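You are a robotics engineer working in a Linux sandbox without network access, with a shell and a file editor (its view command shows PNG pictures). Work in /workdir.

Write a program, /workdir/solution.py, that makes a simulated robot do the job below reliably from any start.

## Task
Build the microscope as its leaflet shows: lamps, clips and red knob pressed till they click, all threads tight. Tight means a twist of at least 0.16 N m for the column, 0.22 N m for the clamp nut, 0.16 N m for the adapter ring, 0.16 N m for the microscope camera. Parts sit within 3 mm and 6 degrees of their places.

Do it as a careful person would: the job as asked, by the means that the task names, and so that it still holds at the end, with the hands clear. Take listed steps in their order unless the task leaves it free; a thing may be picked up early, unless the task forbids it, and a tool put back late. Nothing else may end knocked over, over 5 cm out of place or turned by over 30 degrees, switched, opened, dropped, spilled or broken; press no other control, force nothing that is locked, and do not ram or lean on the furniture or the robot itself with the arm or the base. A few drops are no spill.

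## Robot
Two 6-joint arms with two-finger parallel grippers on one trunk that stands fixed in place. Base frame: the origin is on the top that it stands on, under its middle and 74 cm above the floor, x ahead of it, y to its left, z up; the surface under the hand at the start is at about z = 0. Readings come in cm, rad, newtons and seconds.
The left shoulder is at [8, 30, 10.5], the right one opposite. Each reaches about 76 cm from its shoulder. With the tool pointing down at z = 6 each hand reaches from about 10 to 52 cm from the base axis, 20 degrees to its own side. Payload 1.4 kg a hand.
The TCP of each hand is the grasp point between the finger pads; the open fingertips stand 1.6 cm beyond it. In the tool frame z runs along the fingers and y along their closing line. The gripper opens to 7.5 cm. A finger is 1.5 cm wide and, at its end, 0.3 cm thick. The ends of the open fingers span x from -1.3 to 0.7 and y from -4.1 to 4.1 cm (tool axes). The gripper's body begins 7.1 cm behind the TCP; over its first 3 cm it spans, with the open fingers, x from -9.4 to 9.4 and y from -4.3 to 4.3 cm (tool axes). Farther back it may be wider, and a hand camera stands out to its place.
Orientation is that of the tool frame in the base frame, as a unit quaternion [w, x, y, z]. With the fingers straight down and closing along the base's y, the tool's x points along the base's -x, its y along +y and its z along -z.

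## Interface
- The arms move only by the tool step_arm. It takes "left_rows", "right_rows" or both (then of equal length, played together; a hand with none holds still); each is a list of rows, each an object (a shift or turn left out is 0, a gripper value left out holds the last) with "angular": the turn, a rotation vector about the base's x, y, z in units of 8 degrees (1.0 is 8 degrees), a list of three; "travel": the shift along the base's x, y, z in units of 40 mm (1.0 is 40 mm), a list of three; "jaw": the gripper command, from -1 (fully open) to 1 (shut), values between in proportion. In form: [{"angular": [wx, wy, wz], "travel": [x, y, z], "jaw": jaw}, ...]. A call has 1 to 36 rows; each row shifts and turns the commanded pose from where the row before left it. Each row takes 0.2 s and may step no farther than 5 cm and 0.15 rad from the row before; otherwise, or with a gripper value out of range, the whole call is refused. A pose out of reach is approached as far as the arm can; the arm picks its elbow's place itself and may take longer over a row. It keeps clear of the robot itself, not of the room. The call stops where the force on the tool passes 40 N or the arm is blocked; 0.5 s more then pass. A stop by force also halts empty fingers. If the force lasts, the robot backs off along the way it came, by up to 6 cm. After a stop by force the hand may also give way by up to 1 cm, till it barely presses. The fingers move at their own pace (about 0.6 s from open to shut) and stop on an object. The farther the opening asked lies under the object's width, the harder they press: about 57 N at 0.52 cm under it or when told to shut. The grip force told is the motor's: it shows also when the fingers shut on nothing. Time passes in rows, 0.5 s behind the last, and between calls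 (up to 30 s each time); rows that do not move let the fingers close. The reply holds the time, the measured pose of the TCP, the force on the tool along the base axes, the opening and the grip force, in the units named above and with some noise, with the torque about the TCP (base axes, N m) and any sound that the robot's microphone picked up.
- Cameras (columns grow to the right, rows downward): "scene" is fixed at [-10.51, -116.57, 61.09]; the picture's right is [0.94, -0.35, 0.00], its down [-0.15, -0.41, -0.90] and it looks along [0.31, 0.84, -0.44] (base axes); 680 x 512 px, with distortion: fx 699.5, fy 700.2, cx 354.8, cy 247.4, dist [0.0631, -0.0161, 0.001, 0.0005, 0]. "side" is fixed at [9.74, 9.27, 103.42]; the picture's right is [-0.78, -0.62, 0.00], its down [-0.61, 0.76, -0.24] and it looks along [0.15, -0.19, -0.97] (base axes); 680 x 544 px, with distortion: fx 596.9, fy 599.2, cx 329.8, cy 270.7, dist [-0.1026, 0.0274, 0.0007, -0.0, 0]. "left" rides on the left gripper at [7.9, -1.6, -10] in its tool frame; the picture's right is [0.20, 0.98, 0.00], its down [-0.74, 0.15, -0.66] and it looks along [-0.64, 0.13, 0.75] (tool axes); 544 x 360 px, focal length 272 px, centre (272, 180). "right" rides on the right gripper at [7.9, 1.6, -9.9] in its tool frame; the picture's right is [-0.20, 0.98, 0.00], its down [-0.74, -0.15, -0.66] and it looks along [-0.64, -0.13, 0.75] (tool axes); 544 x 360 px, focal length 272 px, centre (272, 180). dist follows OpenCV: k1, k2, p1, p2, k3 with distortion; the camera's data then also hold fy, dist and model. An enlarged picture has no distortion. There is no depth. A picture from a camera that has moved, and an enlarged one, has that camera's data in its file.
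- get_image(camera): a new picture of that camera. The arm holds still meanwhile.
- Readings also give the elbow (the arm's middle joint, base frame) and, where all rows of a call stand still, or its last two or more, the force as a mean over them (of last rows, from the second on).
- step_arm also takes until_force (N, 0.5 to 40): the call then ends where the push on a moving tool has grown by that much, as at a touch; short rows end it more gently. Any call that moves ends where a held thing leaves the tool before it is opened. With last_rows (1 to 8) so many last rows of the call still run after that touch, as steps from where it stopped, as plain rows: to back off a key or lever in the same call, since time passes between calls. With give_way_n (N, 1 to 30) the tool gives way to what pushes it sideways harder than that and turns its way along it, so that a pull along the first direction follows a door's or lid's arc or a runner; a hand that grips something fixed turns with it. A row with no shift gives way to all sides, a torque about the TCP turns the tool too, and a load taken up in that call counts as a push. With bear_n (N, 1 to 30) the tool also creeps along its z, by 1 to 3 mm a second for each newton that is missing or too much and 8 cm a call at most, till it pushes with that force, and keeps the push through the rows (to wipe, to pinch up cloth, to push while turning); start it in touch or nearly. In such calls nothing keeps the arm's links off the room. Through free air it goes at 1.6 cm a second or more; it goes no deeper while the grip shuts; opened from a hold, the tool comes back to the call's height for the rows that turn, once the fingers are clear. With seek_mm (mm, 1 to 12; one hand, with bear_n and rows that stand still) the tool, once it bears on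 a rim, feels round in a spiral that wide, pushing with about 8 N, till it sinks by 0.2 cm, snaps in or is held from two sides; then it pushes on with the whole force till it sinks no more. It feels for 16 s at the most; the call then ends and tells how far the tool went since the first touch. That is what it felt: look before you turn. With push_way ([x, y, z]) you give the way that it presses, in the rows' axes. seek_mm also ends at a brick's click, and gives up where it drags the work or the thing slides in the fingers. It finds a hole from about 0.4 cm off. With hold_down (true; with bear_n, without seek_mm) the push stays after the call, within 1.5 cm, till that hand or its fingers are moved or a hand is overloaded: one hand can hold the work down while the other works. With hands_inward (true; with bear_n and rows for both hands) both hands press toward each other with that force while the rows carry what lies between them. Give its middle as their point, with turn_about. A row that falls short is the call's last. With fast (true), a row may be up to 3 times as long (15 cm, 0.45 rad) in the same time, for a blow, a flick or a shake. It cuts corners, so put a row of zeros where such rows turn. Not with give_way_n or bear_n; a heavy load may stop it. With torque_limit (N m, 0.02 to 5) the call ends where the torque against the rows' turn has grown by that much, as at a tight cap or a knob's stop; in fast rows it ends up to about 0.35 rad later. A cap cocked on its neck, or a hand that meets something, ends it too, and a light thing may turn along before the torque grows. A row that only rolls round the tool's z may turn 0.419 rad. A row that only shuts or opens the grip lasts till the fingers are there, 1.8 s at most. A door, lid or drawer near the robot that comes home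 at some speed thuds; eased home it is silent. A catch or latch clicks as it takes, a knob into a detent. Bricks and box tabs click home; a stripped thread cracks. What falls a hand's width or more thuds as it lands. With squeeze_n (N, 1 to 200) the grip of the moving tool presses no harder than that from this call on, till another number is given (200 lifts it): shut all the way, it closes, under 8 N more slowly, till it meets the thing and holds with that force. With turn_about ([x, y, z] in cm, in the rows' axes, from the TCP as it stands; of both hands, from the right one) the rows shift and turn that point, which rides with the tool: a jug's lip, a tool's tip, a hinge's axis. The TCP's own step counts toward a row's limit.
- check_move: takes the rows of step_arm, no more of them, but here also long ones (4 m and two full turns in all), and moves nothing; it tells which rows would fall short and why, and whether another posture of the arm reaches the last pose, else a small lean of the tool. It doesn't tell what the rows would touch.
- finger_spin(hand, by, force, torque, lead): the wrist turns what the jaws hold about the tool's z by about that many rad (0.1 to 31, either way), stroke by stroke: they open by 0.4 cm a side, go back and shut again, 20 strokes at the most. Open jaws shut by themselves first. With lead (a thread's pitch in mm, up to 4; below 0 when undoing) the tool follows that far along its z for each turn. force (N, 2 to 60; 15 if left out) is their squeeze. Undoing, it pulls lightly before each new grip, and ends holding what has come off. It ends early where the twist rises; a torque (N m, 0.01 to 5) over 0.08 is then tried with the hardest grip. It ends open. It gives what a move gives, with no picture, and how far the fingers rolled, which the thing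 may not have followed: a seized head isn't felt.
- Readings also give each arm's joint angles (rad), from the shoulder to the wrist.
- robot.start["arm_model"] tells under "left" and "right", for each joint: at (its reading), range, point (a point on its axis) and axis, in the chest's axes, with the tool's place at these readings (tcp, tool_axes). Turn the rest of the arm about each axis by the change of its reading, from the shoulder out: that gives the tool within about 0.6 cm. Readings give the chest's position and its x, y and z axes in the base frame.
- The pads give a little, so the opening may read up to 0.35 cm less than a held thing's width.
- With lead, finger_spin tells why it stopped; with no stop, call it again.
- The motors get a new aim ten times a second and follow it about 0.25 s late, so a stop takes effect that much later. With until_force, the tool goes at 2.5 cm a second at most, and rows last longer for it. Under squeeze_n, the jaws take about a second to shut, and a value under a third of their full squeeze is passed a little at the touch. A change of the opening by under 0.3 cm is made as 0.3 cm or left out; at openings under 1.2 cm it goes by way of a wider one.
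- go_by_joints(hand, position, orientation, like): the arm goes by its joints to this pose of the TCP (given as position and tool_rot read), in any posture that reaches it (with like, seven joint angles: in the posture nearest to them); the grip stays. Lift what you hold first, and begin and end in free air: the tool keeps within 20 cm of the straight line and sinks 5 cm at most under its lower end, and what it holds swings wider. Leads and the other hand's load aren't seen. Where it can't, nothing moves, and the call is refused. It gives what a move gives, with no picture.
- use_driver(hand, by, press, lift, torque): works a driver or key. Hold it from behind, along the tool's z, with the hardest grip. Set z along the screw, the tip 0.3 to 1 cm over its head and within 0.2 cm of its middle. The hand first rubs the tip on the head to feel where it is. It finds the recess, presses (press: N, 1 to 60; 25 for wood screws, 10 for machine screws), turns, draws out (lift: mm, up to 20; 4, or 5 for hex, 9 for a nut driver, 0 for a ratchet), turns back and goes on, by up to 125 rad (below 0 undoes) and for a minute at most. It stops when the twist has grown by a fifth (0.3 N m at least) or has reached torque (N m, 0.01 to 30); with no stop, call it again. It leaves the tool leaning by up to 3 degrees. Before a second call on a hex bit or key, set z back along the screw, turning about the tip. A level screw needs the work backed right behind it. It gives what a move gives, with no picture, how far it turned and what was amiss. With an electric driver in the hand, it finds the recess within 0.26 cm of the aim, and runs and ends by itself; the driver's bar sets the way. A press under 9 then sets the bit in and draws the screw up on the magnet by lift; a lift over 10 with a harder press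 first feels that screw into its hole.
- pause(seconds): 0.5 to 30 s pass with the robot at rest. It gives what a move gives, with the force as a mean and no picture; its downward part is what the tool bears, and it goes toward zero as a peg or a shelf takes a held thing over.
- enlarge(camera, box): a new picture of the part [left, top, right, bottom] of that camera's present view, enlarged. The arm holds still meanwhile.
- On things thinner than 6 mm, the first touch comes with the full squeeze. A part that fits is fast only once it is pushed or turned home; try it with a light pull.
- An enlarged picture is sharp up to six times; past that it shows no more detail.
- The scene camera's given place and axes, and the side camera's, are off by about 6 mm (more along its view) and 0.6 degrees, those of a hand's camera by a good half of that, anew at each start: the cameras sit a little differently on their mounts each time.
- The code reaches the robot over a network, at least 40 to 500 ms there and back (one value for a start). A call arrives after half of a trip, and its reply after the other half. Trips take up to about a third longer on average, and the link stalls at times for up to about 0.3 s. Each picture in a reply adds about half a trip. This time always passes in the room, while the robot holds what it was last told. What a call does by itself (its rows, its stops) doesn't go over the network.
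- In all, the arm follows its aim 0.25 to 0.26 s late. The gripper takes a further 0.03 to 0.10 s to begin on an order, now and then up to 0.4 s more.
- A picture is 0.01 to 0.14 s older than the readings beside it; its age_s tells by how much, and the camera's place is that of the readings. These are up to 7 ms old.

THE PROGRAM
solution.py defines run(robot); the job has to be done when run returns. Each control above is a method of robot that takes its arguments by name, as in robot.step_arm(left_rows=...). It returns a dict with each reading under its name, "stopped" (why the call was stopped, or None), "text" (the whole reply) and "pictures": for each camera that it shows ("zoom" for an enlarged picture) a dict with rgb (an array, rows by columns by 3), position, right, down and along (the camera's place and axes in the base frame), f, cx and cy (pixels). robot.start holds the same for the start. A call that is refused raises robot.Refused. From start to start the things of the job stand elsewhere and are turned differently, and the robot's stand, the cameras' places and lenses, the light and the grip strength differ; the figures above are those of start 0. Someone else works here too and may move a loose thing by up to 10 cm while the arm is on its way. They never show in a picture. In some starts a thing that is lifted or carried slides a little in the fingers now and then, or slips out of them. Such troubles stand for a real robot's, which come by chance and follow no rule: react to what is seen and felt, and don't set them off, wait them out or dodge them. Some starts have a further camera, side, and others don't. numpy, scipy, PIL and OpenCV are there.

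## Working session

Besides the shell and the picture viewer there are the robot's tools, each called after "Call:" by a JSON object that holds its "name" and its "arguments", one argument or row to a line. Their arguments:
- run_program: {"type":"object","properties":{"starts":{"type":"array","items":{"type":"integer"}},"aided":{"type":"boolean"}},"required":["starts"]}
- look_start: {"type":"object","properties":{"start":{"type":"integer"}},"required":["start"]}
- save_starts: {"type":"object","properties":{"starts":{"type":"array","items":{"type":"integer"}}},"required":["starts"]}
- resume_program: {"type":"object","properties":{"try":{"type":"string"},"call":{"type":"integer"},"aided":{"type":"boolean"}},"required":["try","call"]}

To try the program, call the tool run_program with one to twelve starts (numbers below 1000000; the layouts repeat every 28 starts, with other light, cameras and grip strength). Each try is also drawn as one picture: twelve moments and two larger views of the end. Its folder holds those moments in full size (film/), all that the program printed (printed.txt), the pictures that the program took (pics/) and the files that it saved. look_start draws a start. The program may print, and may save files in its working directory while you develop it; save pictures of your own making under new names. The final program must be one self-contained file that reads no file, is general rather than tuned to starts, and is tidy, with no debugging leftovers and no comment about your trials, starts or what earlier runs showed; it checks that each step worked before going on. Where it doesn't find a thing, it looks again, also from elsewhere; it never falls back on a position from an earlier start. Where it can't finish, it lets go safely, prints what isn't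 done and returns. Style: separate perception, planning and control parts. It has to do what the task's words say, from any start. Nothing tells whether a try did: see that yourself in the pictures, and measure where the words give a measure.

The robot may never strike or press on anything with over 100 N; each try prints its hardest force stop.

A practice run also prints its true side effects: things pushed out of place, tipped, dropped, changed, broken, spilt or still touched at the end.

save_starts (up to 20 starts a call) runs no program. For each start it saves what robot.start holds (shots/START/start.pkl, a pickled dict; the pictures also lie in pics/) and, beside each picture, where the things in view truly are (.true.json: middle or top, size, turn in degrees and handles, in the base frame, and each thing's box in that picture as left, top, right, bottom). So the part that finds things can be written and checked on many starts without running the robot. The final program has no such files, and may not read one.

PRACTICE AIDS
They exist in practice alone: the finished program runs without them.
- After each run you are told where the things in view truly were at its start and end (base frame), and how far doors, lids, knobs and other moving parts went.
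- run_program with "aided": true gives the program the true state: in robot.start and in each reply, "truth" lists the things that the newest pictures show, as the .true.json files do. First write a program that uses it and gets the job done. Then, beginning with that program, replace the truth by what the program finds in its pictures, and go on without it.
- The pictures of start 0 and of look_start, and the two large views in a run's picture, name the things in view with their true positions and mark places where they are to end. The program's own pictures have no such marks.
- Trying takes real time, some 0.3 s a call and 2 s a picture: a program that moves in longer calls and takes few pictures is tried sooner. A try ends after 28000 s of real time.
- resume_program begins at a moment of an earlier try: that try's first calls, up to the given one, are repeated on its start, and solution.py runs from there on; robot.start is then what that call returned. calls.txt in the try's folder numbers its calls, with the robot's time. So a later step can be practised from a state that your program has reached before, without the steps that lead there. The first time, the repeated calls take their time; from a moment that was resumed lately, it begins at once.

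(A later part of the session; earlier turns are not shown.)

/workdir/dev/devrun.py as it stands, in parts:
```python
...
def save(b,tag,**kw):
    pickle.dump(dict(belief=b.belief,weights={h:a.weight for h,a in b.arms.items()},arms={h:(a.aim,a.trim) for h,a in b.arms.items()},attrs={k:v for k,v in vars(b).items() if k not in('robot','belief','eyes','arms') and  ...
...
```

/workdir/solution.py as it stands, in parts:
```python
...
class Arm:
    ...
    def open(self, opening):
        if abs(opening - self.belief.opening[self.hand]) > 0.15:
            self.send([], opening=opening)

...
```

View /workdir/v/drop_166.png

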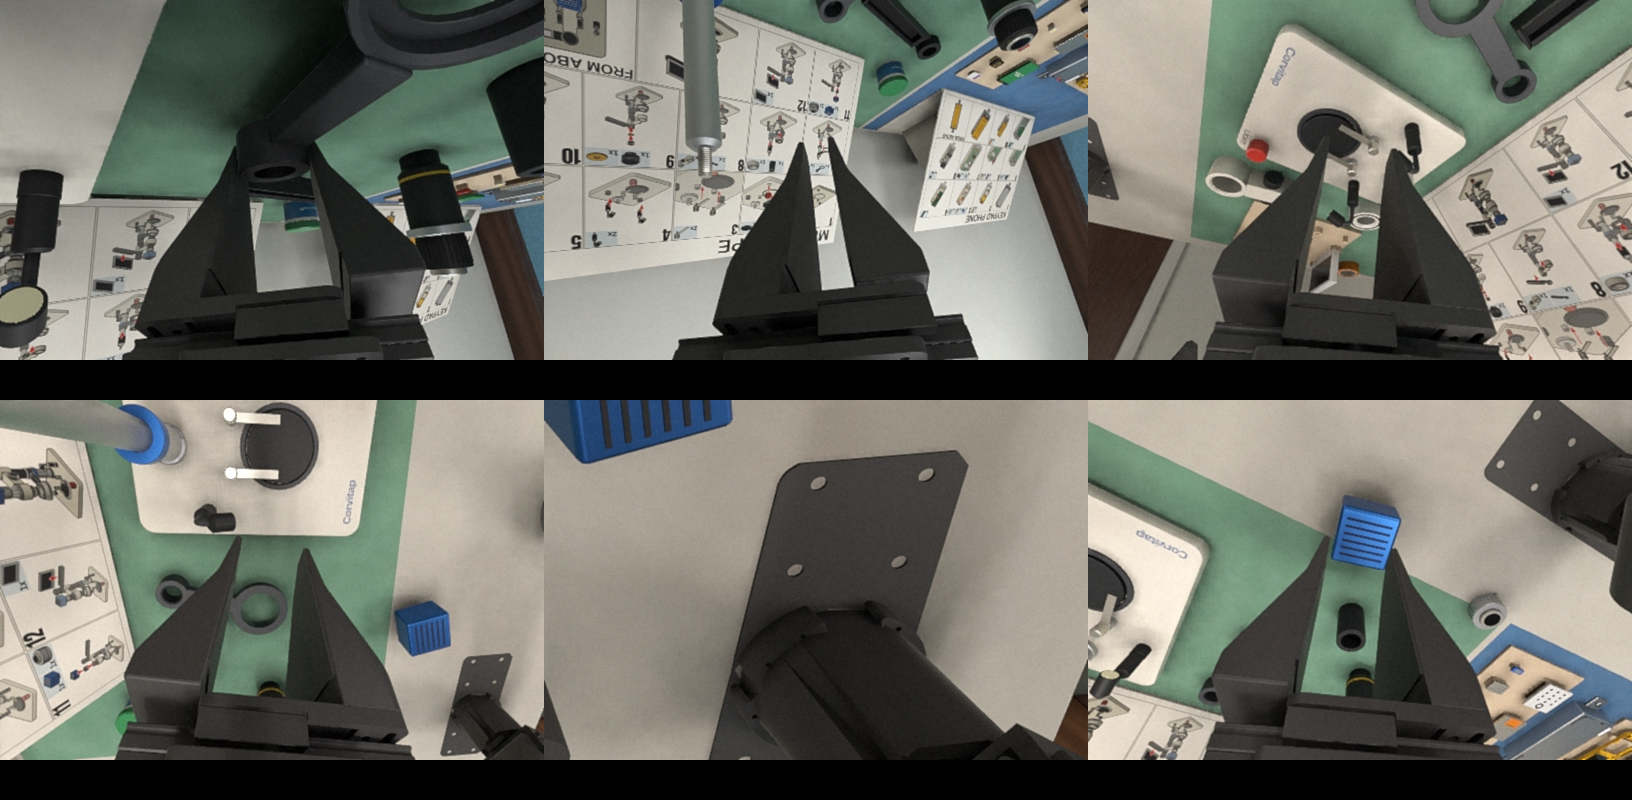

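View /workdir/v/end_069.png

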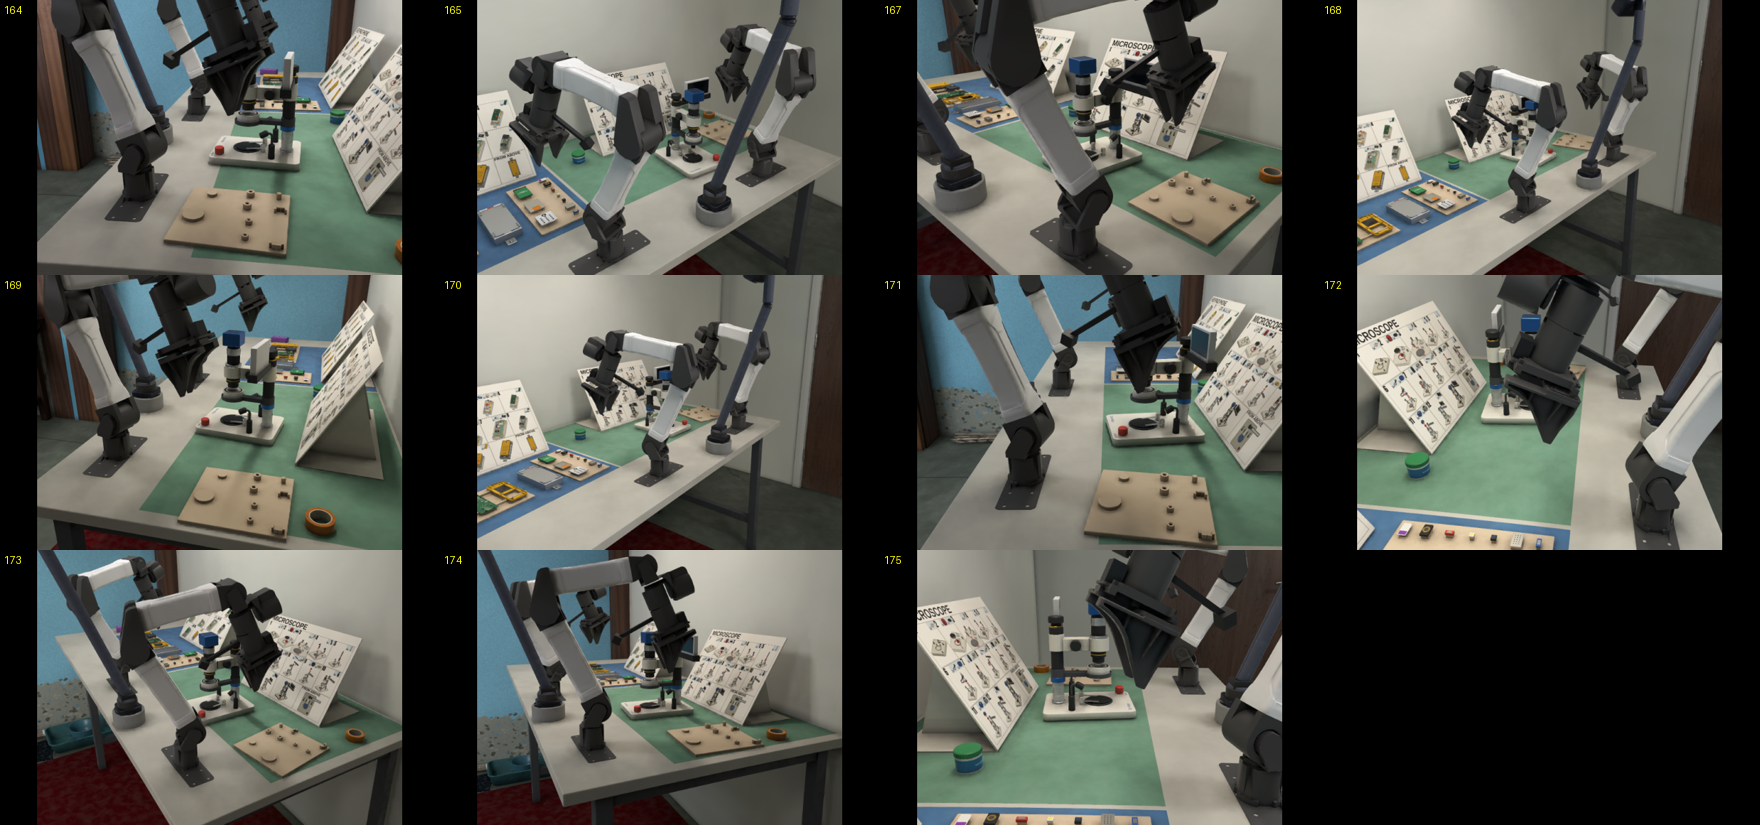

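```bash
cd /workdir; grep -n "UNFIXED" src/*.py; grep -n "def \|^class \|^[A-Z_]* = " src/g_plan.py; grep -n -i "trunk\|chest\|BODY\|arm_foot" src/*.py | head -40; grep -rl "meet the robot's body" runs/*/printed.txt | head -20
```

```text
src/m_build.py:7:UNFIXED = ("clip", "lamp", "ring light", "monitor")
src/m_build.py:66:        doubts = {name: spread(0.2, (4, 4, 3 * shows_yaw(name))) for name in self.done if kind(name) in UNFIXED}
7:JOINT_LEVER = np.array([42.0, 42.0, 34.0, 22.0, 18.0, 10.0])
8:JOINT_MARGIN = 0.05
9:RANDOM = np.random.default_rng(0)
12:class Trouble(Exception):
16:class NoWay(Trouble):
21:def keep_out(hand):
30:class Body:
33:    def __init__(self, points, radii):
41:    def holding(self, shape, place):
47:def hand_body(hand, opening):
55:def segment_distance(points, a, b):
61:def hand_outline(hand):
67:def knuckle_out(hand, q):
73:def foot_distance(points, hand, shoulder):
79:def own_room(error, q):
94:class Room:
99:    def __init__(self, belief, hand, leave_out=(), extra=(), other_arm=True, swept=(), apart=1.5, level=0.0, daring=False):
109:    def body(self, opening=None):
117:    def reach(self, tool, margin=None, spare=0.0):
124:    def clearance(self, q, body, limit=3.0):
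135:            def distances(spots, radii):
144:    def overlap(self, tools, body):
149:    def headroom(self, q, body):
152:    def hides(self, eye, spot):
156:    def sweep(self, a, b, body):
162:    def path(self, start, goal, body, rounds=3):
171:class Route:
174:    def __init__(self, room, body, start, goal, wanted):
178:    def spare(self, q):
183:    def advance(self, a, b):
193:    def waypoints(self, count, trees):
207:    def is_open(self, q):
210:    def search(self, count):
225:    def shortened(self, way):
239:def effort(a, b):
243:def viewpoints(room, points, distance, dislike, things, rays):
src/a_geometry.py:126:def arm_foot(hand):
src/a_geometry.py:139:    shoulder = arm_foot(hand) + SHOULDER_OUT * out + SHOULDER_UP * EZ
src/a_geometry.py:146:    points = np.array([arm_foot(hand), shoulder, elbow, wrist, knuckle, knuckle])
src/a_geometry.py:155:    knuckle = tool[:3, 3] - r @ TCP_FROM_WRIST - arm_foot(hand)
src/g_plan.py:26:                   rod(4.0, (0, 14), BLACK, arm_foot(OTHER[hand])[:2]))
src/g_plan.py:30:class Body:
src/g_plan.py:43:        return Body(np.vstack([self.points, skin]), np.r_[self.radii, np.full(len(skin), 0.05)])
src/g_plan.py:47:def hand_body(hand, opening):
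src/g_plan.py:52:    return Body(np.vstack([p for p, _ in groups]), np.concatenate([np.full(len(p), r) for p, r in groups]))
src/g_plan.py:62:    """Points on an open hand, and how much nearer than its fingers each may come to the robot's body."""
src/g_plan.py:75:    plate = np.linalg.norm(np.maximum(np.abs(points - arm_foot(hand)) - (3.2, 8.1, 5.7), 0), axis=1) - 1.8
src/g_plan.py:76:    return np.minimum(plate, np.linalg.norm(points - arm_foot(hand) - 10.1 * EZ, axis=1) - shoulder)
src/g_plan.py:97:    A daring arm may reach for a pose that the robot might refuse as too near its own body."""
src/g_plan.py:109:    def body(self, opening=None):
src/g_plan.py:112:        body = hand_body(self.hand, round(belief.opening[self.hand] if opening is None else opening, 1))
src/g_plan.py:114:            body = body.holding(shape_of(name), inv(belief.place(self.hand)) @ belief.place(name))
src/g_plan.py:115:        return body
src/g_plan.py:124:    def clearance(self, q, body, limit=3.0):
src/g_plan.py:126:        middles, points = apply(tool, body.middles), apply(tool, body.points)
src/g_plan.py:128:                         segment_distance(middles, joints[1], joints[2]) - 3.8) - 0.6 * body.reaches
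src/g_plan.py:133:                    (points[:, 2] - body.radii).min() + 0.15, links[:, 2].min() - LINK_RADIUS)
src/g_plan.py:138:            near = (distances(middles, body.reaches) < least)[body.bunch]
src/g_plan.py:141:                least = min(least, distances(points[near], body.radii[near]).min())
src/g_plan.py:144:    def overlap(self, tools, body):
src/g_plan.py:146:        tips = np.vstack([apply(tool, body.points[body.radii < 0.04]) for tool in tools])
src/g_plan.py:149:    def headroom(self, q, body):
src/g_plan.py:150:        return apply(chain(self.hand, q)[0], body.points)[:, 2].min() - self.level if self.level else 99.0
src/g_plan.py:156:    def sweep(self, a, b, body):
src/g_plan.py:158:        corners = body.middles[thinned(len(body.middles), 12)]
src/g_plan.py:162:    def path(self, start, goal, body, rounds=3):
src/g_plan.py:165:            route = Route(self, body, start, goal, wanted).search(count)
src/g_plan.py:174:    def __init__(self, room, body, start, goal, wanted):
src/g_plan.py:175:        self.room, self.body, self.start, self.goal, self.wanted = room, body, start, goal, wanted
src/g_plan.py:176:        self.ends = [(q, room.clearance(q, body) - 0.15, room.headroom(q, body) - 1.0) for q in (start, goal)]
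src/g_plan.py:181:        return min(self.room.clearance(q, self.body, self.wanted + 2.5) - need, self.room.headroom(q, self.body) - height)
src/g_plan.py:185:        length, s, safe = self.room.sweep(a, b, self.body), 0.0, 0.0
src/g_plan.py:248:    now, mount, body = room.error.true_joints(), belief.local[hand + " eye"], room.body()
src/g_plan.py:268:        if q is not None and knuckle_out(hand, q) > 8 and min(room.clearance(q, body), room.headroom(q, body)) > 2.0:
src/h_grasp.py:186:def least_clearance(room, tools, body, limit=1.0):
src/h_grasp.py:193:        least = min(least, room.clearance(q, body, limit))
runs/047_start15/printed.txt
runs/069_start166/printed.txt
```

```bash
cd /workdir && sed -n 120,290p src/j_crew.py; sed -n 19,28p src/g_plan.py; sed -n 59,135p src/g_plan.py; sed -n 239,280p src/g_plan.py; grep -n -B3 -A6 "meet the robot's body" runs/047_start15/printed.txt | cut -c1-250 | head -50
```

```text
    # ---------------------------------------------------------------- finding things

    def view_from(self, hand, points, distance, dislike, things=()):
        """Take a free hand to the best viewpoint for some points that it can get to, if need be to a cramped one."""
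        for apart, rays in ((4.0, PLAIN_RAYS), (2.5, PLAIN_RAYS + EDGE_RAYS)) * self.may_move(hand):
            arm, room = self.arms[hand], self.room(hand, swept=self.swept, apart=apart)
            for _, q in zip(range(10), viewpoints(room, points, distance, dislike, things, rays)):
                with suppress(NoWay):
                    if effort(q, arm.joints) > 3:
                        arm.go(q, self.room(hand), 1)
                    return

    def look_at(self, spot, distance, steepness, hand, sure=0.6, tried=()):
        """Look for things round a spot on the table, from another side than those tried."""
        other = OTHER[hand]
        if self.may_move(other) and np.linalg.norm(self.arms[other].tool[:2, 3] - spot[:2]) < 22:
            self.park(other)
        self.view_from(hand, [spot], distance, lambda way: 4 * abs(steepness - way[2]) + staleness(way, tried) / 2)
        self.look_round(hand, sure)

    def look_round(self, hand, sure=0.6):
        """Look for all that is sought; a smaller thing in the very place of a find was a piece of that one."""
        belief, view = self.belief, self.eyes.picture(hand)
        self.eyes.measure_fingers(view)
        self.eyes.measure_all(view)
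        for name, quest in list(self.sought.items()):
            if name == "base" or belief.knows("base"):
                if self.eyes.search(view, name, quest, 0.47 if name == "tray" else sure):
                    log("found", name, untwist(belief.place(name)) * SHOW)
                    del self.sought[name]
                    if quest.has_fallen and not is_standing(belief.place(name)):
                        self.unproven[name] = quest
                    for other in belief.clashing(shape_of(name), belief.place(name)):
                        if other in PARTS and belief.parent[other] is None and shape_of(other).reach < shape_of(name).reach:
                            log("mistaken", other)
                            belief.forget(other)
                            self.sought[other] = Quest(other, self.bench is None)
                    if belief.riders(name):
                        self.eyes.measure_all(view)

    def survey(self):
        for arm in self.arms.values():
            if arm.tool[2, 3] < 17:
                self.rise(arm)
        for hand, spot, steepness in SURVEY:
            self.look_at(np.array([*spot, 0]), 30, steepness, hand)
        self.find_all()
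        self.bench = np.array([self.belief.place(name)[:2, 3] for name in self.belief.names()])

    def free_spots(self, name, *shunned):
        """Spots where the kit was laid out and away from some things, those between a part and the base first."""
        edges = ConvexHull(self.bench).equations
        spots = np.mgrid[16:45:4, -30:27:4].reshape(2, -1).T
        spots = spots[(spots @ edges[:, :2].T + edges[:, 2]).max(1) < 0]
        for other in shunned:
            spots = spots[np.linalg.norm(spots - self.belief.place(other)[:2, 3], axis=1) > 15]
        return spots[np.argsort(np.linalg.norm(spots - 0.5 * self.belief.place(name)[:2, 3] - (13, -3), axis=1))]

    def find(self, name):
        """Look for a thing that is not known: from several sides where there are hints of it, and all over the table."""
        quest, steepness, looks = self.sought[name], cycle((0.8, 0.95, 0.65)), []

        def sides_tried(spot):
            return [way for old, way in looks if np.linalg.norm(spot - old) < 3]

        for sweep, (sure, shift) in enumerate(((0.6, 0), (0.53, -6), (0.47, 4))):
            spots, followed = [np.array([x + shift, y - shift, 0]) for y in (24, 8, -8, -24, -40) for x in (22, 38)], 0
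            while spots and name in self.sought:
                hints = [spot for _, spot in sorted(quest.hints, key=lambda hint: -hint[0]) if len(sides_tried(spot)) < 3 + sweep]
                spot, followed = (hints[0], followed + 1) if hints and followed < 7 else (spots.pop(0), followed)
                log("looking for", name, spot)
                hand = self.free_hand(spot)
                self.look_at(spot, 22 + shape_of(name).reach, next(steepness), hand, sure, sides_tried(spot))
                looks.append((spot, unit(self.belief.place(hand + " eye")[:3, 3] - spot)))
        if name in self.sought:
            raise Trouble(f"the {name} is not to be found")

    def find_all(self):
        for _ in range(2 * len(self.sought) + 5):
            if self.sought:
                self.find(next(iter(self.sought)))
            while self.unproven:
                name, quest = next(iter(self.unproven.items()))
                if self.belief.knows(name) and not self.size_up(name):
                    quest.mistakes.append(self.belief.place(name))
                    self.belief.forget(name)
                    self.sought[name] = quest
                del self.unproven[name]
        if self.sought:
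            raise Trouble(f"the {next(iter(self.sought))} is not to be made out")

    def find_again(self, name):
        """Look for a thing that has been moved or has fallen, first round the place where it was."""
        belief = self.belief
        was = apply(belief.place(name), shape_of(name).middle) * (1, 1, 0)
        tall = [name, *belief.riders(name)] if belief.parent[name] or belief.riders(name) else []
        self.sought[name] = Quest(name, False, [(shape_of(thing), belief.place(thing)) for thing in tall], [(0.43, was)])
        self.eyes.gone.discard(name)
        belief.forget(name)
        self.look_round(min(SIDE, key=lambda hand: np.linalg.norm(self.arms[hand].tool[:3, 3] - was)))
        self.find_all()

    def size_up(self, name):
        """Whether further views bear out a thing that was found lying; they also tell how it leans."""
        points, tried, sound = points_of(name, self.belief.place(name)), [], []
        while sum(sound) < 2 and len(sound) < 4:
            hand = self.free_hand(points[0])
            self.watch(hand, name, points, tried, 0.75)
            sound.append(self.eyes.measure(self.eyes.close_up(hand, points), name, 0.72).sound)
        log("sized up", name, sound, self.belief.place(name)[:3, 3], -self.belief.place(name)[2, :3])
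        return sum(sound) == 2

    # ---------------------------------------------------------------- measuring things

    def survey_site(self, hand, name, points):
        """A picture enlarged round some points, in which the parts in place, but for one, have been measured."""
        belief, view = self.belief, self.eyes.close_up(hand, points)
        for other in belief.names():
            if other != name and belief.root(other) == "base":
                self.eyes.measure(view, other, 0.6)
        return view

    def inspect(self, hand, name, points):
        view = self.survey_site(hand, name, points)
        fit = self.eyes.measure(view, name, 0.55)
        return fit.sound or fit.count > 60 and self.eyes.measure_widely(view, name)

    def confirm(self, name, hand):
        """Whether a thing is about where it should be, as seen by a hand's camera that is brought to look."""
        points = points_of(name, self.belief.place(name))
        if self.sees(hand, name, points) < 0.5:
            self.watch(hand, name, points, height=0.7)
        return self.inspect(hand, name, points)

    def relocate(self, name):
        """Whether a thing is about where it should be, as seen from any of several sides."""
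        place, tried = self.belief.place(name), []
        points = points_of(name, place)
        circle = np.vstack([points_of(name, place @ upright(0, 0, 0, yaw)) for yaw in np.arange(4) * np.pi / 2])
        for hand in 2 * sorted(SIDE, key=lambda hand: -SIDE[hand] * points[0, 1]):
            self.watch(hand, name, points, tried, 0.65)
            if self.inspect(hand, name, points):
                return True
            if self.belief.parent[name] and shows_yaw(name) and self.eyes.measure_turned(self.eyes.close_up(hand, circle), name):
                return True
        return False

    def sees(self, hand, name, points):
        """The share of some points on a part that a hand's camera sees from where it is."""
        belief = self.belief
        eye, local = belief.place(hand + " eye")[:3, 3], apply(inv(belief.place(hand + " eye")), points)
        inside = (np.abs(FOCAL * local[:, :2]) < PICTURE / 2 * local[:, 2:]).all(1) & (local[:, 2] < 32)
        things = belief.things([name]) + belief.hand_things(hand) + belief.arm_things(OTHER[hand])
        return inside.mean() * share_seen(eye, points, things)

    def watch(self, hand, name, points, tried=None, height=0.4):
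        """Bring a hand's camera to see some points across the other camera's line of sight, from a side not tried."""
        belief, middle, tried = self.belief, np.mean(points, axis=0), [] if tried is None else tried
        first = unit(belief.place(OTHER[hand] + " eye")[:3, 3] - middle)

        def dislike(way):
            return 3 * (way @ first) ** 2 + 2 * abs(way[2] - height) + staleness(way, tried)

        self.view_from(hand, points, 20, dislike, belief.things([name]) + belief.arm_things(OTHER[hand]))
        tried.append(unit(belief.place(hand + " eye")[:3, 3] - middle))
        self.eyes.measure_all(self.eyes.picture(hand))

@lru_cache(2)
def keep_out(hand):
    """Points that fence off the robot's mast, the other arm's foot, the leaflets at the back and the bench to the left."""
    up, along = np.mgrid[0:30:0.9, -34:60:0.9].reshape(2, -1)
    leaflets = np.c_[np.where(along < 34, 51.0, 47.0) + 0.6 * up, along, up][(along < 15) | (along > 34)]
    others = Shape(box((13, 60), (37, 62), (0, 3.5), BLACK), box((50.5, 60), (14, 37), (0, 5), BLACK), *MAST.solids,
                   rod(4.0, (0, 14), BLACK, arm_foot(OTHER[hand])[:2]))
    return np.vstack([leaflets, others.skin(0.9)])


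@lru_cache(2)
def hand_outline(hand):
    """Points on an open hand, and how much nearer than its fingers each may come to the robot's body."""
    groups = [(fingers_shape(OPEN).skin(1.6), 0.0), (palm_shape(OPEN).skin(2.0), 0.7), (camera_shape(hand).skin(1.6), 1.0)]
    return np.vstack([p for p, _ in groups]), np.concatenate([np.full(len(p), slack) for p, slack in groups])


def knuckle_out(hand, q):
    """How far out the wrist is from the arm's first axis, near which the arm's postures are ill defined."""
    _, joints, axes = chain(hand, q)
    return (joints[4] - joints[0]) @ np.cross(axes[1], EZ)


def foot_distance(points, hand, shoulder):
    """How far points are from the zone round an arm's foot and shoulder."""
    plate = np.linalg.norm(np.maximum(np.abs(points - arm_foot(hand)) - (3.2, 8.1, 5.7), 0), axis=1) - 1.8
    return np.minimum(plate, np.linalg.norm(points - arm_foot(hand) - 10.1 * EZ, axis=1) - shoulder)


def own_room(error, q):
    """How far a hand is from the zones round the arms' feet, its shoulder and upper arm that the robot refuses to enter."""
    hand = error.hand
    is_folded, is_across = q[2] + 0.3 * q[3] >= 2.3, SIDE[hand] * q[0] < -0.85
    if not is_folded and not is_across:
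        return np.inf
    q = error.read_joints(q)
    (tool, joints, _), (points, slack) = chain(hand, q), hand_outline(hand)
    points = apply(tool, points)
    if not is_folded:
        return (foot_distance(points, OTHER[hand], 5.5) + slack).min() - 0.3
    zones = np.minimum(foot_distance(points, hand, 7.4), segment_distance(points, joints[1], joints[2]) - 4.5)
    return min((zones + slack).min(), knuckle_out(hand, q) - 7.3)


class Room:
    """All that one arm has to keep clear of; on its ways it also keeps above some level.

    A daring arm may reach for a pose that the robot might refuse as too near its own body."""

    def __init__(self, belief, hand, leave_out=(), extra=(), other_arm=True, swept=(), apart=1.5, level=0.0, daring=False):
        self.belief, self.hand, self.level, self.error, self.daring = belief, hand, level, belief.errors[hand], daring
        self.things, self.margin = belief.things([*leave_out, *belief.held(hand)]), JOINT_MARGIN
        points = [keep_out(hand), *[apply(place, shape.skin(0.3 if shape.reach < 11 else 0.4)) for shape, place in self.things],
                  *[apply(place, shape.skin(0.9)) for shape, place in extra]]
        self.trees = [(cKDTree(np.vstack(points), balanced_tree=False, compact_nodes=False), 0.0)]
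        if other_arm:
            points = [apply(place, shape.skin(1.3)) for shape, place in [*belief.arm_things(OTHER[hand]), *swept]]
            self.trees.append((cKDTree(np.vstack(points), balanced_tree=False, compact_nodes=False), apart))

    def body(self, opening=None):
        """The hand as it is now, with what it holds."""
        belief = self.belief
        body = hand_body(self.hand, round(belief.opening[self.hand] if opening is None else opening, 1))
        for name in belief.held(self.hand):
            body = body.holding(shape_of(name), inv(belief.place(self.hand)) @ belief.place(name))
        return body

    def reach(self, tool, margin=None, spare=0.0):
        """Joints for a tool pose, or None where the arm doesn't get there with some joint travel and room to spare."""
        q, margin = joints_for(self.hand, tool), margin or self.margin
        if joint_room(q) < min(0, margin - JOINT_MARGIN):
            return None
        return q if joint_room(self.error.read_joints(q)) > margin and own_room(self.error, q) + 0.6 * self.daring > spare else None

    def clearance(self, q, body, limit=3.0):
        tool, joints = skeleton(self.hand, q)
        middles, points = apply(tool, body.middles), apply(tool, body.points)
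        own = np.minimum(segment_distance(middles, joints[0], joints[1]) - 4.6,
                         segment_distance(middles, joints[1], joints[2]) - 3.8) - 0.6 * body.reaches
        links = np.vstack([np.linspace(joints[1], joints[2], 8)[2:], np.linspace(joints[2], joints[3], 9)[1:],
                           np.linspace(joints[4], joints[5], 3)])
        lens = apply(tool, camera_stalk(self.hand)[1:])
        least = min(limit, own.min(), own_room(self.error, q) + 0.8, segment_distance(lens, joints[2], joints[3])[0] - 4.6,
                    (points[:, 2] - body.radii).min() + 0.15, links[:, 2].min() - LINK_RADIUS)
        for tree, apart in self.trees:
            def distances(spots, radii):
def effort(a, b):
    return np.linalg.norm((a - b) * JOINT_LEVER)


def viewpoints(room, points, distance, dislike, things, rays):
    """Unlike postures from which a hand's camera sees some points along one of some rays, the best first.

    dislike rates the directions from the points to the eye."""
    belief, hand, target = room.belief, room.hand, np.mean(points, axis=0)
    now, mount, body = room.error.true_joints(), belief.local[hand + " eye"], room.body()
    options = []
    for heading in np.arange(0, 360, 15) * DEG:
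        for lean in np.arange(-50, 71, 10) * DEG:
            turn = tool_turn(heading, lean)
            for column, row in rays:
                ray = unit((column, row, 1))
                way = -turn @ mount[:3, :3] @ ray
                rating = dislike(way)
                for far in (0.85, 1, 1.2, 1.5, 1.9) if rating < 9 else ():
                    q = joints_for(hand, pose(target - turn @ apply(mount, ray * far * distance), turn))
                    if joint_room(q) > 0.12:
                        options.append((rating + 2 * abs(far - 1) + abs(column) + effort(q, now) / 60, q))
    ready, given = [], []
    for cost, q in sorted(options, key=lambda option: option[0]) + [(np.inf, None)]:
        while ready and ready[0][0] <= cost:
            best = ready.pop(0)[1]
            if all(effort(best, old) > 22 for old in given):
                given.append(best)
                yield best
        if q is not None and knuckle_out(hand, q) > 8 and min(room.clearance(q, body), room.headroom(q, body)) > 2.0:
            hidden = 1 - share_seen(apply(chain(hand, q)[0], mount[:3, 3]), np.array(points), things)
            ready = sorted(ready + [(cost + 4 * hidden, q)], key=lambda option: option[0])
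1:0.11420083045959473 right hand would fall short: row 29 (row 29: the arm would meet the robot's body; short by 0.7 cm and 0.017 rad; no clear posture reaches the last pose from here; it does with the tool turned by [-0.175, 0.14, -0.122] rad about 
2-0.08964061737060547 every row is in reach ['stopped', 'text', 'every row is in reach', 'pictures']
3-0.08752846717834473 every row is in reach ['stopped', 'text', 'every row is in reach', 'pictures']
4:0.14153480529785156 right hand would fall short: row 19, 20, 21, 22, 23, 24, 25, 26, 27, 28, 29 (row 19: the arm would meet the robot's body; short by 0.5 cm and 0.0 rad; no clear posture reaches the last pose from here) ['stopped', 'text', 'right 
```

```bash
cd /workdir && grep -n "^class Quest" -A95 src/f_find.py; grep -n "upside\|flip\|lying\|def lies\|POSES\|rests" src/*.py | head -30; grep -n "lamp bracket" src/c_kit.py
```

```text
137:class Quest:
138-    """What is known of a thing that is sought: how and where it may lie, and shapes to keep clear of meanwhile.
139-
140-    Hints are (likeness, spot) pairs, and mistakes are places where a second look did not bear it out."""
141-
142-    def __init__(self, name, as_laid_out, ghosts=(), hints=()):
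143-        self.poses, self.area = (laid_out(name), KIT_AREA) if as_laid_out else (any_way(name), TABLE_AREA)
144-        self.has_fallen, self.ghosts, self.hints, self.mistakes = name not in FLOORS and not as_laid_out, ghosts, list(hints), []
145-
146-    def odds(self, place):
147-        repeats = sum(np.less(gap(place, old), (1.2, 0.4)).all() for old in self.mistakes)
148-        return (0.88 if tilt_of(place) > 0.3 else 1.0) * 0.75 ** repeats
149-
150-    def doubt(self, shape, place, shift, yaw):
151-        """Unless it stands on the table, a thing may lean on something."""
152-        if not self.has_fallen or is_standing(place):
153-            return in_plane(place, shift, yaw)
154-        about = carry(pose(shape.middle))
155-        return about @ in_plane(place, shift, yaw, 0.4, 11) @ about.T
156-
157-
158-class Eyes:
159-    """Takes pictures with the hands' cameras and keeps the belief in step with them."""
160-
161-    def __init__(self, robot, belief):
162-        self.robot, self.belief = robot, belief
163-        self.seen, self.missed, self.gone = set(), set(), set()
164-
165-    def view(self, picture, hand):
166-        belief = self.belief
167-        return View(picture, hand, belief.place(hand + " eye"), self.in_the_way(hand))
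168-
169-    def in_the_way(self, hand):
170-        """What a hand's camera sees of the robot."""
171-        belief = self.belief
172-        own_arm = link_things(hand, belief.errors[hand].true_joints())[:2]
173-        return [*belief.hand_things(hand), *own_arm, *belief.arm_things(OTHER[hand]), (MAST, np.eye(4))]
174-
175-    def picture(self, hand):
176-        return self.view(self.robot.get_image(camera=hand)["pictures"][hand], hand)
177-
178-    def close_up(self, hand, points, margin=1.0):
179-        """An enlarged picture round some points."""
180-        local = apply(inv(self.belief.place(hand + " eye")), points)
181-        pixels = PICTURE / 2 + FOCAL * local[:, :2] / np.maximum(local[:, 2:], 1)
182-        size = np.ptp(pixels, axis=0) + 2 * margin * FOCAL / max(local[:, 2].min(), 5)
183-        size = PICTURE * np.clip((size / PICTURE).max(), 1 / 5, 1)
184-        if size[0] > 0.8 * PICTURE[0]:
185-            return self.picture(hand)
186-        corner = np.clip((pixels.min(0) + pixels.max(0) - size) / 2, 0, PICTURE - size)
187-        reply = self.robot.enlarge(camera=hand, box=[int(a) for a in (*corner, *(corner + size))])
188-        return self.view(reply["pictures"]["zoom"], hand)
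189-
190-    def fit(self, view, name, shape=None, **options):
191-        belief, eye = self.belief, view.hand + " eye"
192-        view.camera = belief.place(eye)
193-        view.hidden_by = self.in_the_way(view.hand)
194-        if name.endswith("fingers"):
195-            view.hidden_by = view.hidden_by[1:]
196-        return Fit(view, shape or shape_of(name), belief.place(name), belief.doubt(name, eye),
197-                   belief.things([name]), **options)
198-
199-    def accept(self, name, fit):
200-        view = fit.view
201-        self.belief.fuse(name, view.hand + " eye", inv(view.camera) @ fit.place, fit.information, fit.pull)
202-
203-    def measure(self, view, name, least=0.62):
204-        """Fit a known thing in a view and take the result in if it is sound."""
205-        fit = self.fit(view, name)
206-        fit.sound = fit.count >= 25 and fit.share >= least and fit.surprise < 5.5
207-        if fit.sound:
208-            self.accept(name, fit)
209-            self.gone.discard(name)
210-        elif fit.count >= 50 and fit.share < 0.09 and self.belief.parent[name] is None:
211-            self.gone.add(name)
212-        if fit.sound or fit.count > 100:
213-            (self.seen if fit.sound else self.missed).add(self.belief.root(name))
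214-        return fit
215-
216-    def measure_widely(self, view, name):
217-        """Fit a thing that may lie some way off the place where it is believed to be."""
218-        arms = [link for link in self.belief.lineage(name) if link in ARMS and self.belief.parent[link] == "base"]
219-        slack = [(name, spread((0.07, 0.07, 0.25) if arms else 0.35, 3))] + [(arm, spread(0, (0, 0, 4))) for arm in arms]
220-        for link, more in slack:
221-            self.belief.loosen(link, more)
222-        found = self.measure(view, name, 0.7).sound
223-        for link, more in () if found else slack:
224-            self.belief.loosen(link, -more)
225-        return found
226-
227-    def measure_turned(self, view, name):
228-        """Fit a thing that is on its spot, but may have been turned any way."""
229-        belief, parent = self.belief, self.belief.parent[name]
230-        local, doubt = belief.local[name], belief.doubt(name, parent)
231-
232-        def share_at(yaw):
src/c_kit.py:105:    """Whether a part is the same upside down."""
src/f_find.py:69:def scan(view, shape, rests, area, free, most=3):
src/f_find.py:70:    """The likeliest places of a shape in a view; rests are the poses that it may have over a point of the table."""
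src/f_find.py:72:    size = np.ptp(apply(rests[0], shape.skin(1.0)), axis=0)
src/f_find.py:75:    lifted = spots + EZ * apply(rests[0], shape.middle)[2]
src/f_find.py:79:    rests = [shifted(rest, -apply(rest, shape.middle) * (1, 1, 0)) for rest in rests]
src/f_find.py:85:        for index, rest in enumerate(rests):
src/f_find.py:87:                paint = Paint(view, shape, shifted(rests[min(index + 3, len(rests) - 1)], some.mean(0)))
src/f_find.py:94:        bunches.setdefault((index // 6, *np.round(spot[:2] / 7)), []).append((merit, shifted(rests[index], spot)))
src/f_find.py:271:        for rests in quest.poses:
src/f_find.py:272:            for place in scan(view, shape, rests, quest.area, free):
src/h_grasp.py:78:    """A spare grip that takes a part which lies upside down, and lays it on its side."""
src/h_grasp.py:289:def all_takings(name, attempt, is_lying):
src/h_grasp.py:291:    grips = PARTS[name].grips + TOPPLED.get(kind(name), []) * is_lying
src/h_grasp.py:307:        self.is_stuck, self.is_lying = attempt >= 2, bool(tilt_of(belief.place(name)) > 0.7)
src/h_grasp.py:308:        self.takings = all_takings(name, attempt, self.is_lying)
src/h_grasp.py:360:    def rests(self):
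src/h_grasp.py:363:        rests, up = [poses[0] for poses in any_way(self.name)], self.belief.place(self.name)[2, :3]
src/h_grasp.py:364:        standing = [rest for rest in rests if is_standing(rest)]
src/h_grasp.py:365:        lying = sorted([rest for rest in rests if 0.7 < tilt_of(rest) < 1.9], key=lambda rest: -rest[2, :3] @ up)
src/h_grasp.py:366:        raised = [shifted(rest, EZ * FLOORS["base"][2]) for rest in standing + lying[:1] * shows_yaw(self.name)]
src/h_grasp.py:367:        return standing + (lying[:1] + raised + lying[1:] * (self.name in ("monitor", "camera"))) * self.is_lying
src/h_grasp.py:386:        for rest in [shifted(rest, drop * EZ) for rest in self.rests()]:
src/h_grasp.py:436:        rests = self.rests()
src/h_grasp.py:438:                        if t.hand != hold.hand and any(map(t.is_above_table, rests)))
src/j_crew.py:223:        """Whether further views bear out a thing that was found lying; they also tell how it leans."""
13:ARMS, ARM_LENGTH = ("lamp bracket", "focus arm", "screen bracket"), 10.0
43:    "lamp bracket": Shape(
81:ON_TABLE = {"base": (-90, 24), "tray": (-90, 24), "focus arm": (-90, 30), "lamp bracket": (-90, 30),
```

```bash
cd /workdir && cmp solution.py dev/solution_069.py && echo "identical to the tried file"; grep -n "^import\|^from" solution.py; echo "-- leftovers:"; grep -n -i "pickle\|checkpoint\|\blog(\|truth\|[^._a-z]open(\|imwrite\|\.save(\|debug\|TODO\|start [0-9]\|trial" solution.py; echo "-- prints:"; grep -n "print(" solution.py; python - <<'E'
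from PIL import Image, ImageDraw
import glob
fs=sorted(glob.glob('runs/069_start166/pics/*.png'))
calls=[l.split() for l in open('runs/069_start166/calls.txt') if l.split() and l.split()[0].isdigit()]
shots=[c for c in calls if c[3] in ('get_image','enlarge')]
fs=[f for f in fs if not f.split('/')[-1].startswith('000')]
print(len(fs),len(shots))
sel=[(c,f) for c,f in zip(shots,fs) if 405<float(c[1])<456][-12:]
M=Image.new('RGB',(420*4,290*3))
for k,(c,f) in enumerate(sel):
    i=Image.open(f).convert('RGB'); i.thumbnail((420,290)); ImageDraw.Draw(i).text((4,4),c[1]+' s '+f.split('/')[-1],fill='red'); M.paste(i,(420*(k%4),290*(k//4)))
M.save('v/lamp_166.png')
E
```

```text
identical to the tried file
8:import re
9:from contextlib import suppress
10:from copy import copy
11:from functools import lru_cache
12:from itertools import cycle, product
14:import cv2
15:import numpy as np
16:from scipy.spatial import ConvexHull, cKDTree
17:from scipy.spatial.transform import Rotation
-- leftovers:
651:        self.tone = cv2.GaussianBlur(np.log(self.rgb.astype(np.float32) + 25), (0, 0), 0.8)
709:        tone = np.log(colour + 25)
1037:        tone = np.log(colour + 25).astype(np.float32)
2351:    def open(self, opening):
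-- prints:
3312:        print(f"{max(arm.reply['time'] for arm in self.arms.values()):5.0f} s  {news}")
180 180
```

View /workdir/v/lamp_166.png

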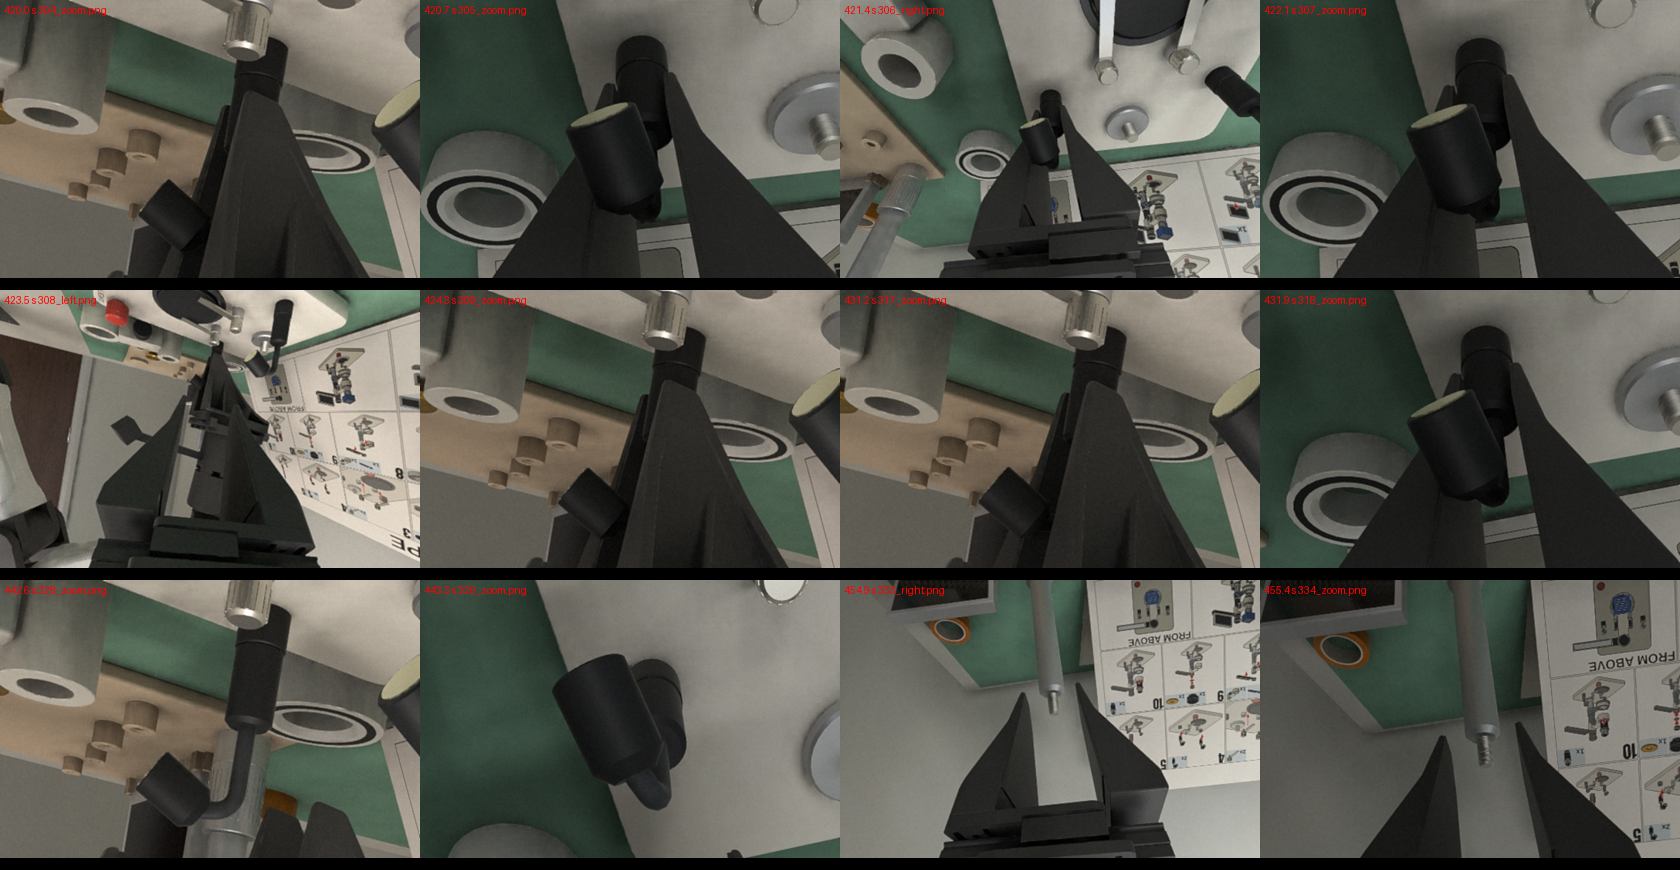

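```bash
cd /workdir && sed -n 200,232p src/k_job.py; sed -n 288,380p src/k_job.py; sed -n 410,470p src/k_job.py; sed -n 227,246p src/f_find.py; grep -n "LOOKED OVER lamp" runs/06[0-7]*/printed.txt | grep False | head
```

```text
                self.make_detour(load, way)
        raise NoWay(f"no hold in which the {name} can be put home")

    # ---------------------------------------------------------------- bringing home

    def glance(self, load, points):
        """Measure afresh how a part sits in the hand after it was carried; tells whether it was made out."""
        belief = self.belief
        belief.loosen(load.name, spread(0.1, 2.0, load.grip.middle))
        belief.loosen("base", in_plane(belief.place("base"), 0.1, 0.4))
        self.eyes.measure_all(self.eyes.picture(load.hand))
        return self.inspect(load.hand, load.name, points)

    def remeasure(self, load, points, tried=None):
        """Measure a held part and some points of the work with both cameras."""
        name, other = load.name, OTHER[load.hand]
        points = np.vstack([points, points_of(name, self.belief.place(name))])
        self.eyes.seen, self.eyes.missed = set(), set()
        seen = self.glance(load, points)
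        log("remeasured", load.hand, int(seen), load.miss() * SHOW)
        self.watch(other, name, points, tried)
        if not self.inspect(other, name, points) and not seen:
            raise Missing(name)
        log("remeasured", other, load.miss() * SHOW)
        if "base" in self.eyes.missed - self.eyes.seen and not self.confirm("base", other):
            raise Missing("base")

    def check(self, load):
        """Measure a held part against what it goes onto."""
        points = np.vstack([points_of(load.name, self.belief.place(load.name)), load.seat(load.miss()[2] - 1.5)[:3, 3]])
        if not any([self.inspect(hand, load.name, points) for hand in SIDE]):
            self.remeasure(load, points)

        for height in np.linspace(start, end, 2 + int(abs(start - end) / 2))[1:]:
            if not self.sink(load, height, height + 0.35, 0.5):
                break

    def square_up(self, load):
        """Turn a part that is guided by its fit to its yaw."""
        arm, height = self.arms[load.hand], min(load.miss()[2], load.slide)
        for _ in range(4):
            load.pin(self.clamped)
            self.check(load)
            askew = abs(load.miss()[5])
            log("squaring", load.miss() * SHOW)
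            if askew < 0.5 * load.part.play:
                break
            arm.relax()
            arm.settle(load.swung(height), 0.15, 4, 0.3 * load.part.play)
            self.allow_creep(askew / DEG * (load.name in ARMS))

    def has_clicked(self, load):
        if self.arms[load.hand].clicks > load.clicks_before:
            self.clicked.add(load.name)
        return load.name in self.clicked

    def press(self, load):
        """Push harder and harder until the part clicks.  One that is a little askew jams, so the firmest pushes rock it."""
        arm, tool = self.arms[load.hand], load.swung(load.miss()[2])
        q, start, last = arm.posture(tool), load.miss(), 0
        for push in (10, 15, 20, 24, 28, 31, 34, 37):
            stopped, last = arm.bear(q, last, push), push
            if push >= load.part.snap and not stopped and not self.has_clicked(load):
                stopped = arm.rock(tool, load.seat()[:3, 3], 3.5 * DEG, push)
            log("push", push, arm.force, load.miss() * SHOW, self.has_clicked(load), stopped)
            if stopped or self.has_clicked(load) or np.hypot(*(load.miss() - start)[:2]) > 1.0:
                break
        arm.send([arm.aim_for(q)], step=1.0, rest=2)
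        self.has_clicked(load)

    def set_home(self, load):
        """Take a part that is in its fit the rest of the way, and let it go."""
        part = load.part
        if part.is_poised:
            self.poise(load)
        elif part.joint == "loose" and load.miss()[2] > load.slide + 0.15:
            self.slide_down(load, load.slide)
        if not part.any_yaw:
            self.square_up(load)
        if part.joint == "click" and not self.has_clicked(load) and not is_makeshift(part, load.grip):
            self.press(load)
        miss = load.miss()
        self.open_up(load, *self.landing(load))
        log("let go", miss * SHOW)
        self.examine(load.name, miss[2])

    def landing(self, load):
        """Where a part in its fit comes to rest once it is free, with what doubt, and on what."""
        part = load.part
        rest = self.rest_of(load.name) @ upright(0, 0, part.rest * (part.joint == "thread"), load.yaw + load.miss()[5])
        return rest, spread((0.1, 0.1, 0.25), (1.5, 1.5, 3 * shows_yaw(load.name))), part.host

    def deliver(self, load, putting):
        self.bring(load, putting)
        load.clicks_before = self.arms[load.hand].clicks
        if not load.part.is_poised:
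            self.enter(load, load.slide if load.part.joint == "loose" else load.part.rest - 0.1)
        self.set_home(load)

    # ---------------------------------------------------------------- holding the work

    def holds_in_place(self, name):
        """Holds on a seated part by a free hand, well away from the other one if that can't make room."""
        place = self.belief.place(name)
        for cost, taking in self.planner(name).in_place()[:80]:
            hand, other = taking.hand, OTHER[taking.hand]
            if self.may_move(hand) and (self.may_move(other) or arms_apart(
                    self.belief, {hand: joints_for(hand, place @ taking.hold), other: None}) > 3):
                yield cost, taking

    def take_in_place(self, name, choices, yaw=0.0):
        """Take hold of a part on its host, on which it is to have some yaw."""
        load = self.grasp(name, choices)
        load.yaw = load.miss()[5] if load.part.any_yaw else yaw
        load.clicks_before, load.is_on_column = self.arms[load.hand].clicks, name in ARMS
        load.pin(self.clamped)
        self.keep_free(load.hand, [self.arms[load.hand].tool, load.tool()])
        self.remeasure(load, points_of(name, load.seat()))
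        load.pin(self.clamped)
        if load.is_on_column and abs(load.miss()[5]) > 16 * DEG:
            shares = np.linspace(0, 1, 1 + int(abs(load.miss()[5]) / (6 * DEG)))[1:]
            self.arms[load.hand].line(*[load.swung(load.miss()[2], share) for share in shares], step=0.7)
            self.allow_creep(3)
            self.remeasure(load, points_of(name, load.seat()))
        return load

        arm.settle(touching, 0.06)
        log("barred", untwist(inv(touching) @ arm.tool) * SHOW, depth)

    def set_down_in_place(self, load):
        self.open_up(load, *load.in_place())

    # ---------------------------------------------------------------- looking at the work

    def rest_of(self, name):
        return PARTS[name].seat if self.clamped else PARTS[name].seat @ PARTS[name].sag

    def miss_of(self, name):
        """How far a part on its host is from its seat."""
        local = inv(self.rest_of(name)) @ self.belief.local[name]
        return untwist(local @ upright(0, 0, 0, -yaw_of(local) * PARTS[name].any_yaw))

    def allow_creep(self, degrees):
        for name in ARMS:
            if self.belief.parent[name] == "base":
                self.belief.loosen(name, spread(0, np.array([0.25, 0.25, 1]) * degrees))

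    def yaw_on_base(self, name):
        """The yaw of a part that looks the same after half a turn."""
        return wrap(yaw_of(inv(self.belief.place("base")) @ self.belief.place(name)), np.pi)

    def examine(self, name, let_go_at=0.0):
        """Measure a part on its host; it may have stuck anywhere up to the height at which it was let go."""
        belief, tried = self.belief, []
        local, doubt, host = belief.local[name], belief.doubt(name, belief.parent[name]), belief.parent[name]
        guesses = [local @ upright(0, 0, z) for z in (0, *np.arange(let_go_at, 0.9, -1.2))]
        points = np.vstack([points_of(name, belief.place(host) @ guess) for guess in guesses[:2]])
        for attempt in range(4):
            hands = [hand for hand in SIDE if self.sees(hand, name, points) > 0.3]
            if attempt or not hands:
                hands = sorted(SIDE, key=lambda hand: -SIDE[hand] * points[0, 1])[attempt % 2:][:1]
                self.watch(hands[0], name, points, tried, 0.55)
            views = [self.survey_site(hand, name, points) for hand in hands]
            for guess in guesses:
                belief.put(name, guess, doubt, host)
                if any([self.eyes.measure(view, name, 0.62).sound for view in views]) and self.miss_of(name)[2] > -0.35:
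                    log("END", name, self.miss_of(name) * SHOW)
                    return
        raise Missing(name)
    def measure_turned(self, view, name):
        """Fit a thing that is on its spot, but may have been turned any way."""
        belief, parent = self.belief, self.belief.parent[name]
        local, doubt = belief.local[name], belief.doubt(name, parent)

        def share_at(yaw):
            belief.put(name, local @ upright(0, 0, 0, yaw), spread((0.1, 0.1, 0.2), (2, 2, 6)), parent)
            fit = self.fit(view, name)
            return fit.share * min(1, fit.count / 120)

        share_at(max(np.arange(0, 360, 15) * DEG, key=share_at))
        found = self.measure(view, name, 0.78).sound
        if not found:
            belief.put(name, local, doubt, parent)
        return found

    def measure_fingers(self, view):
        name, opening = view.hand + " fingers", self.belief.opening[view.hand]
        fit = self.fit(view, name, fingers_shape(round(opening, 2)), rim_only=True)
        if fit.share > 0.75 and fit.surprise < 5.5:
```

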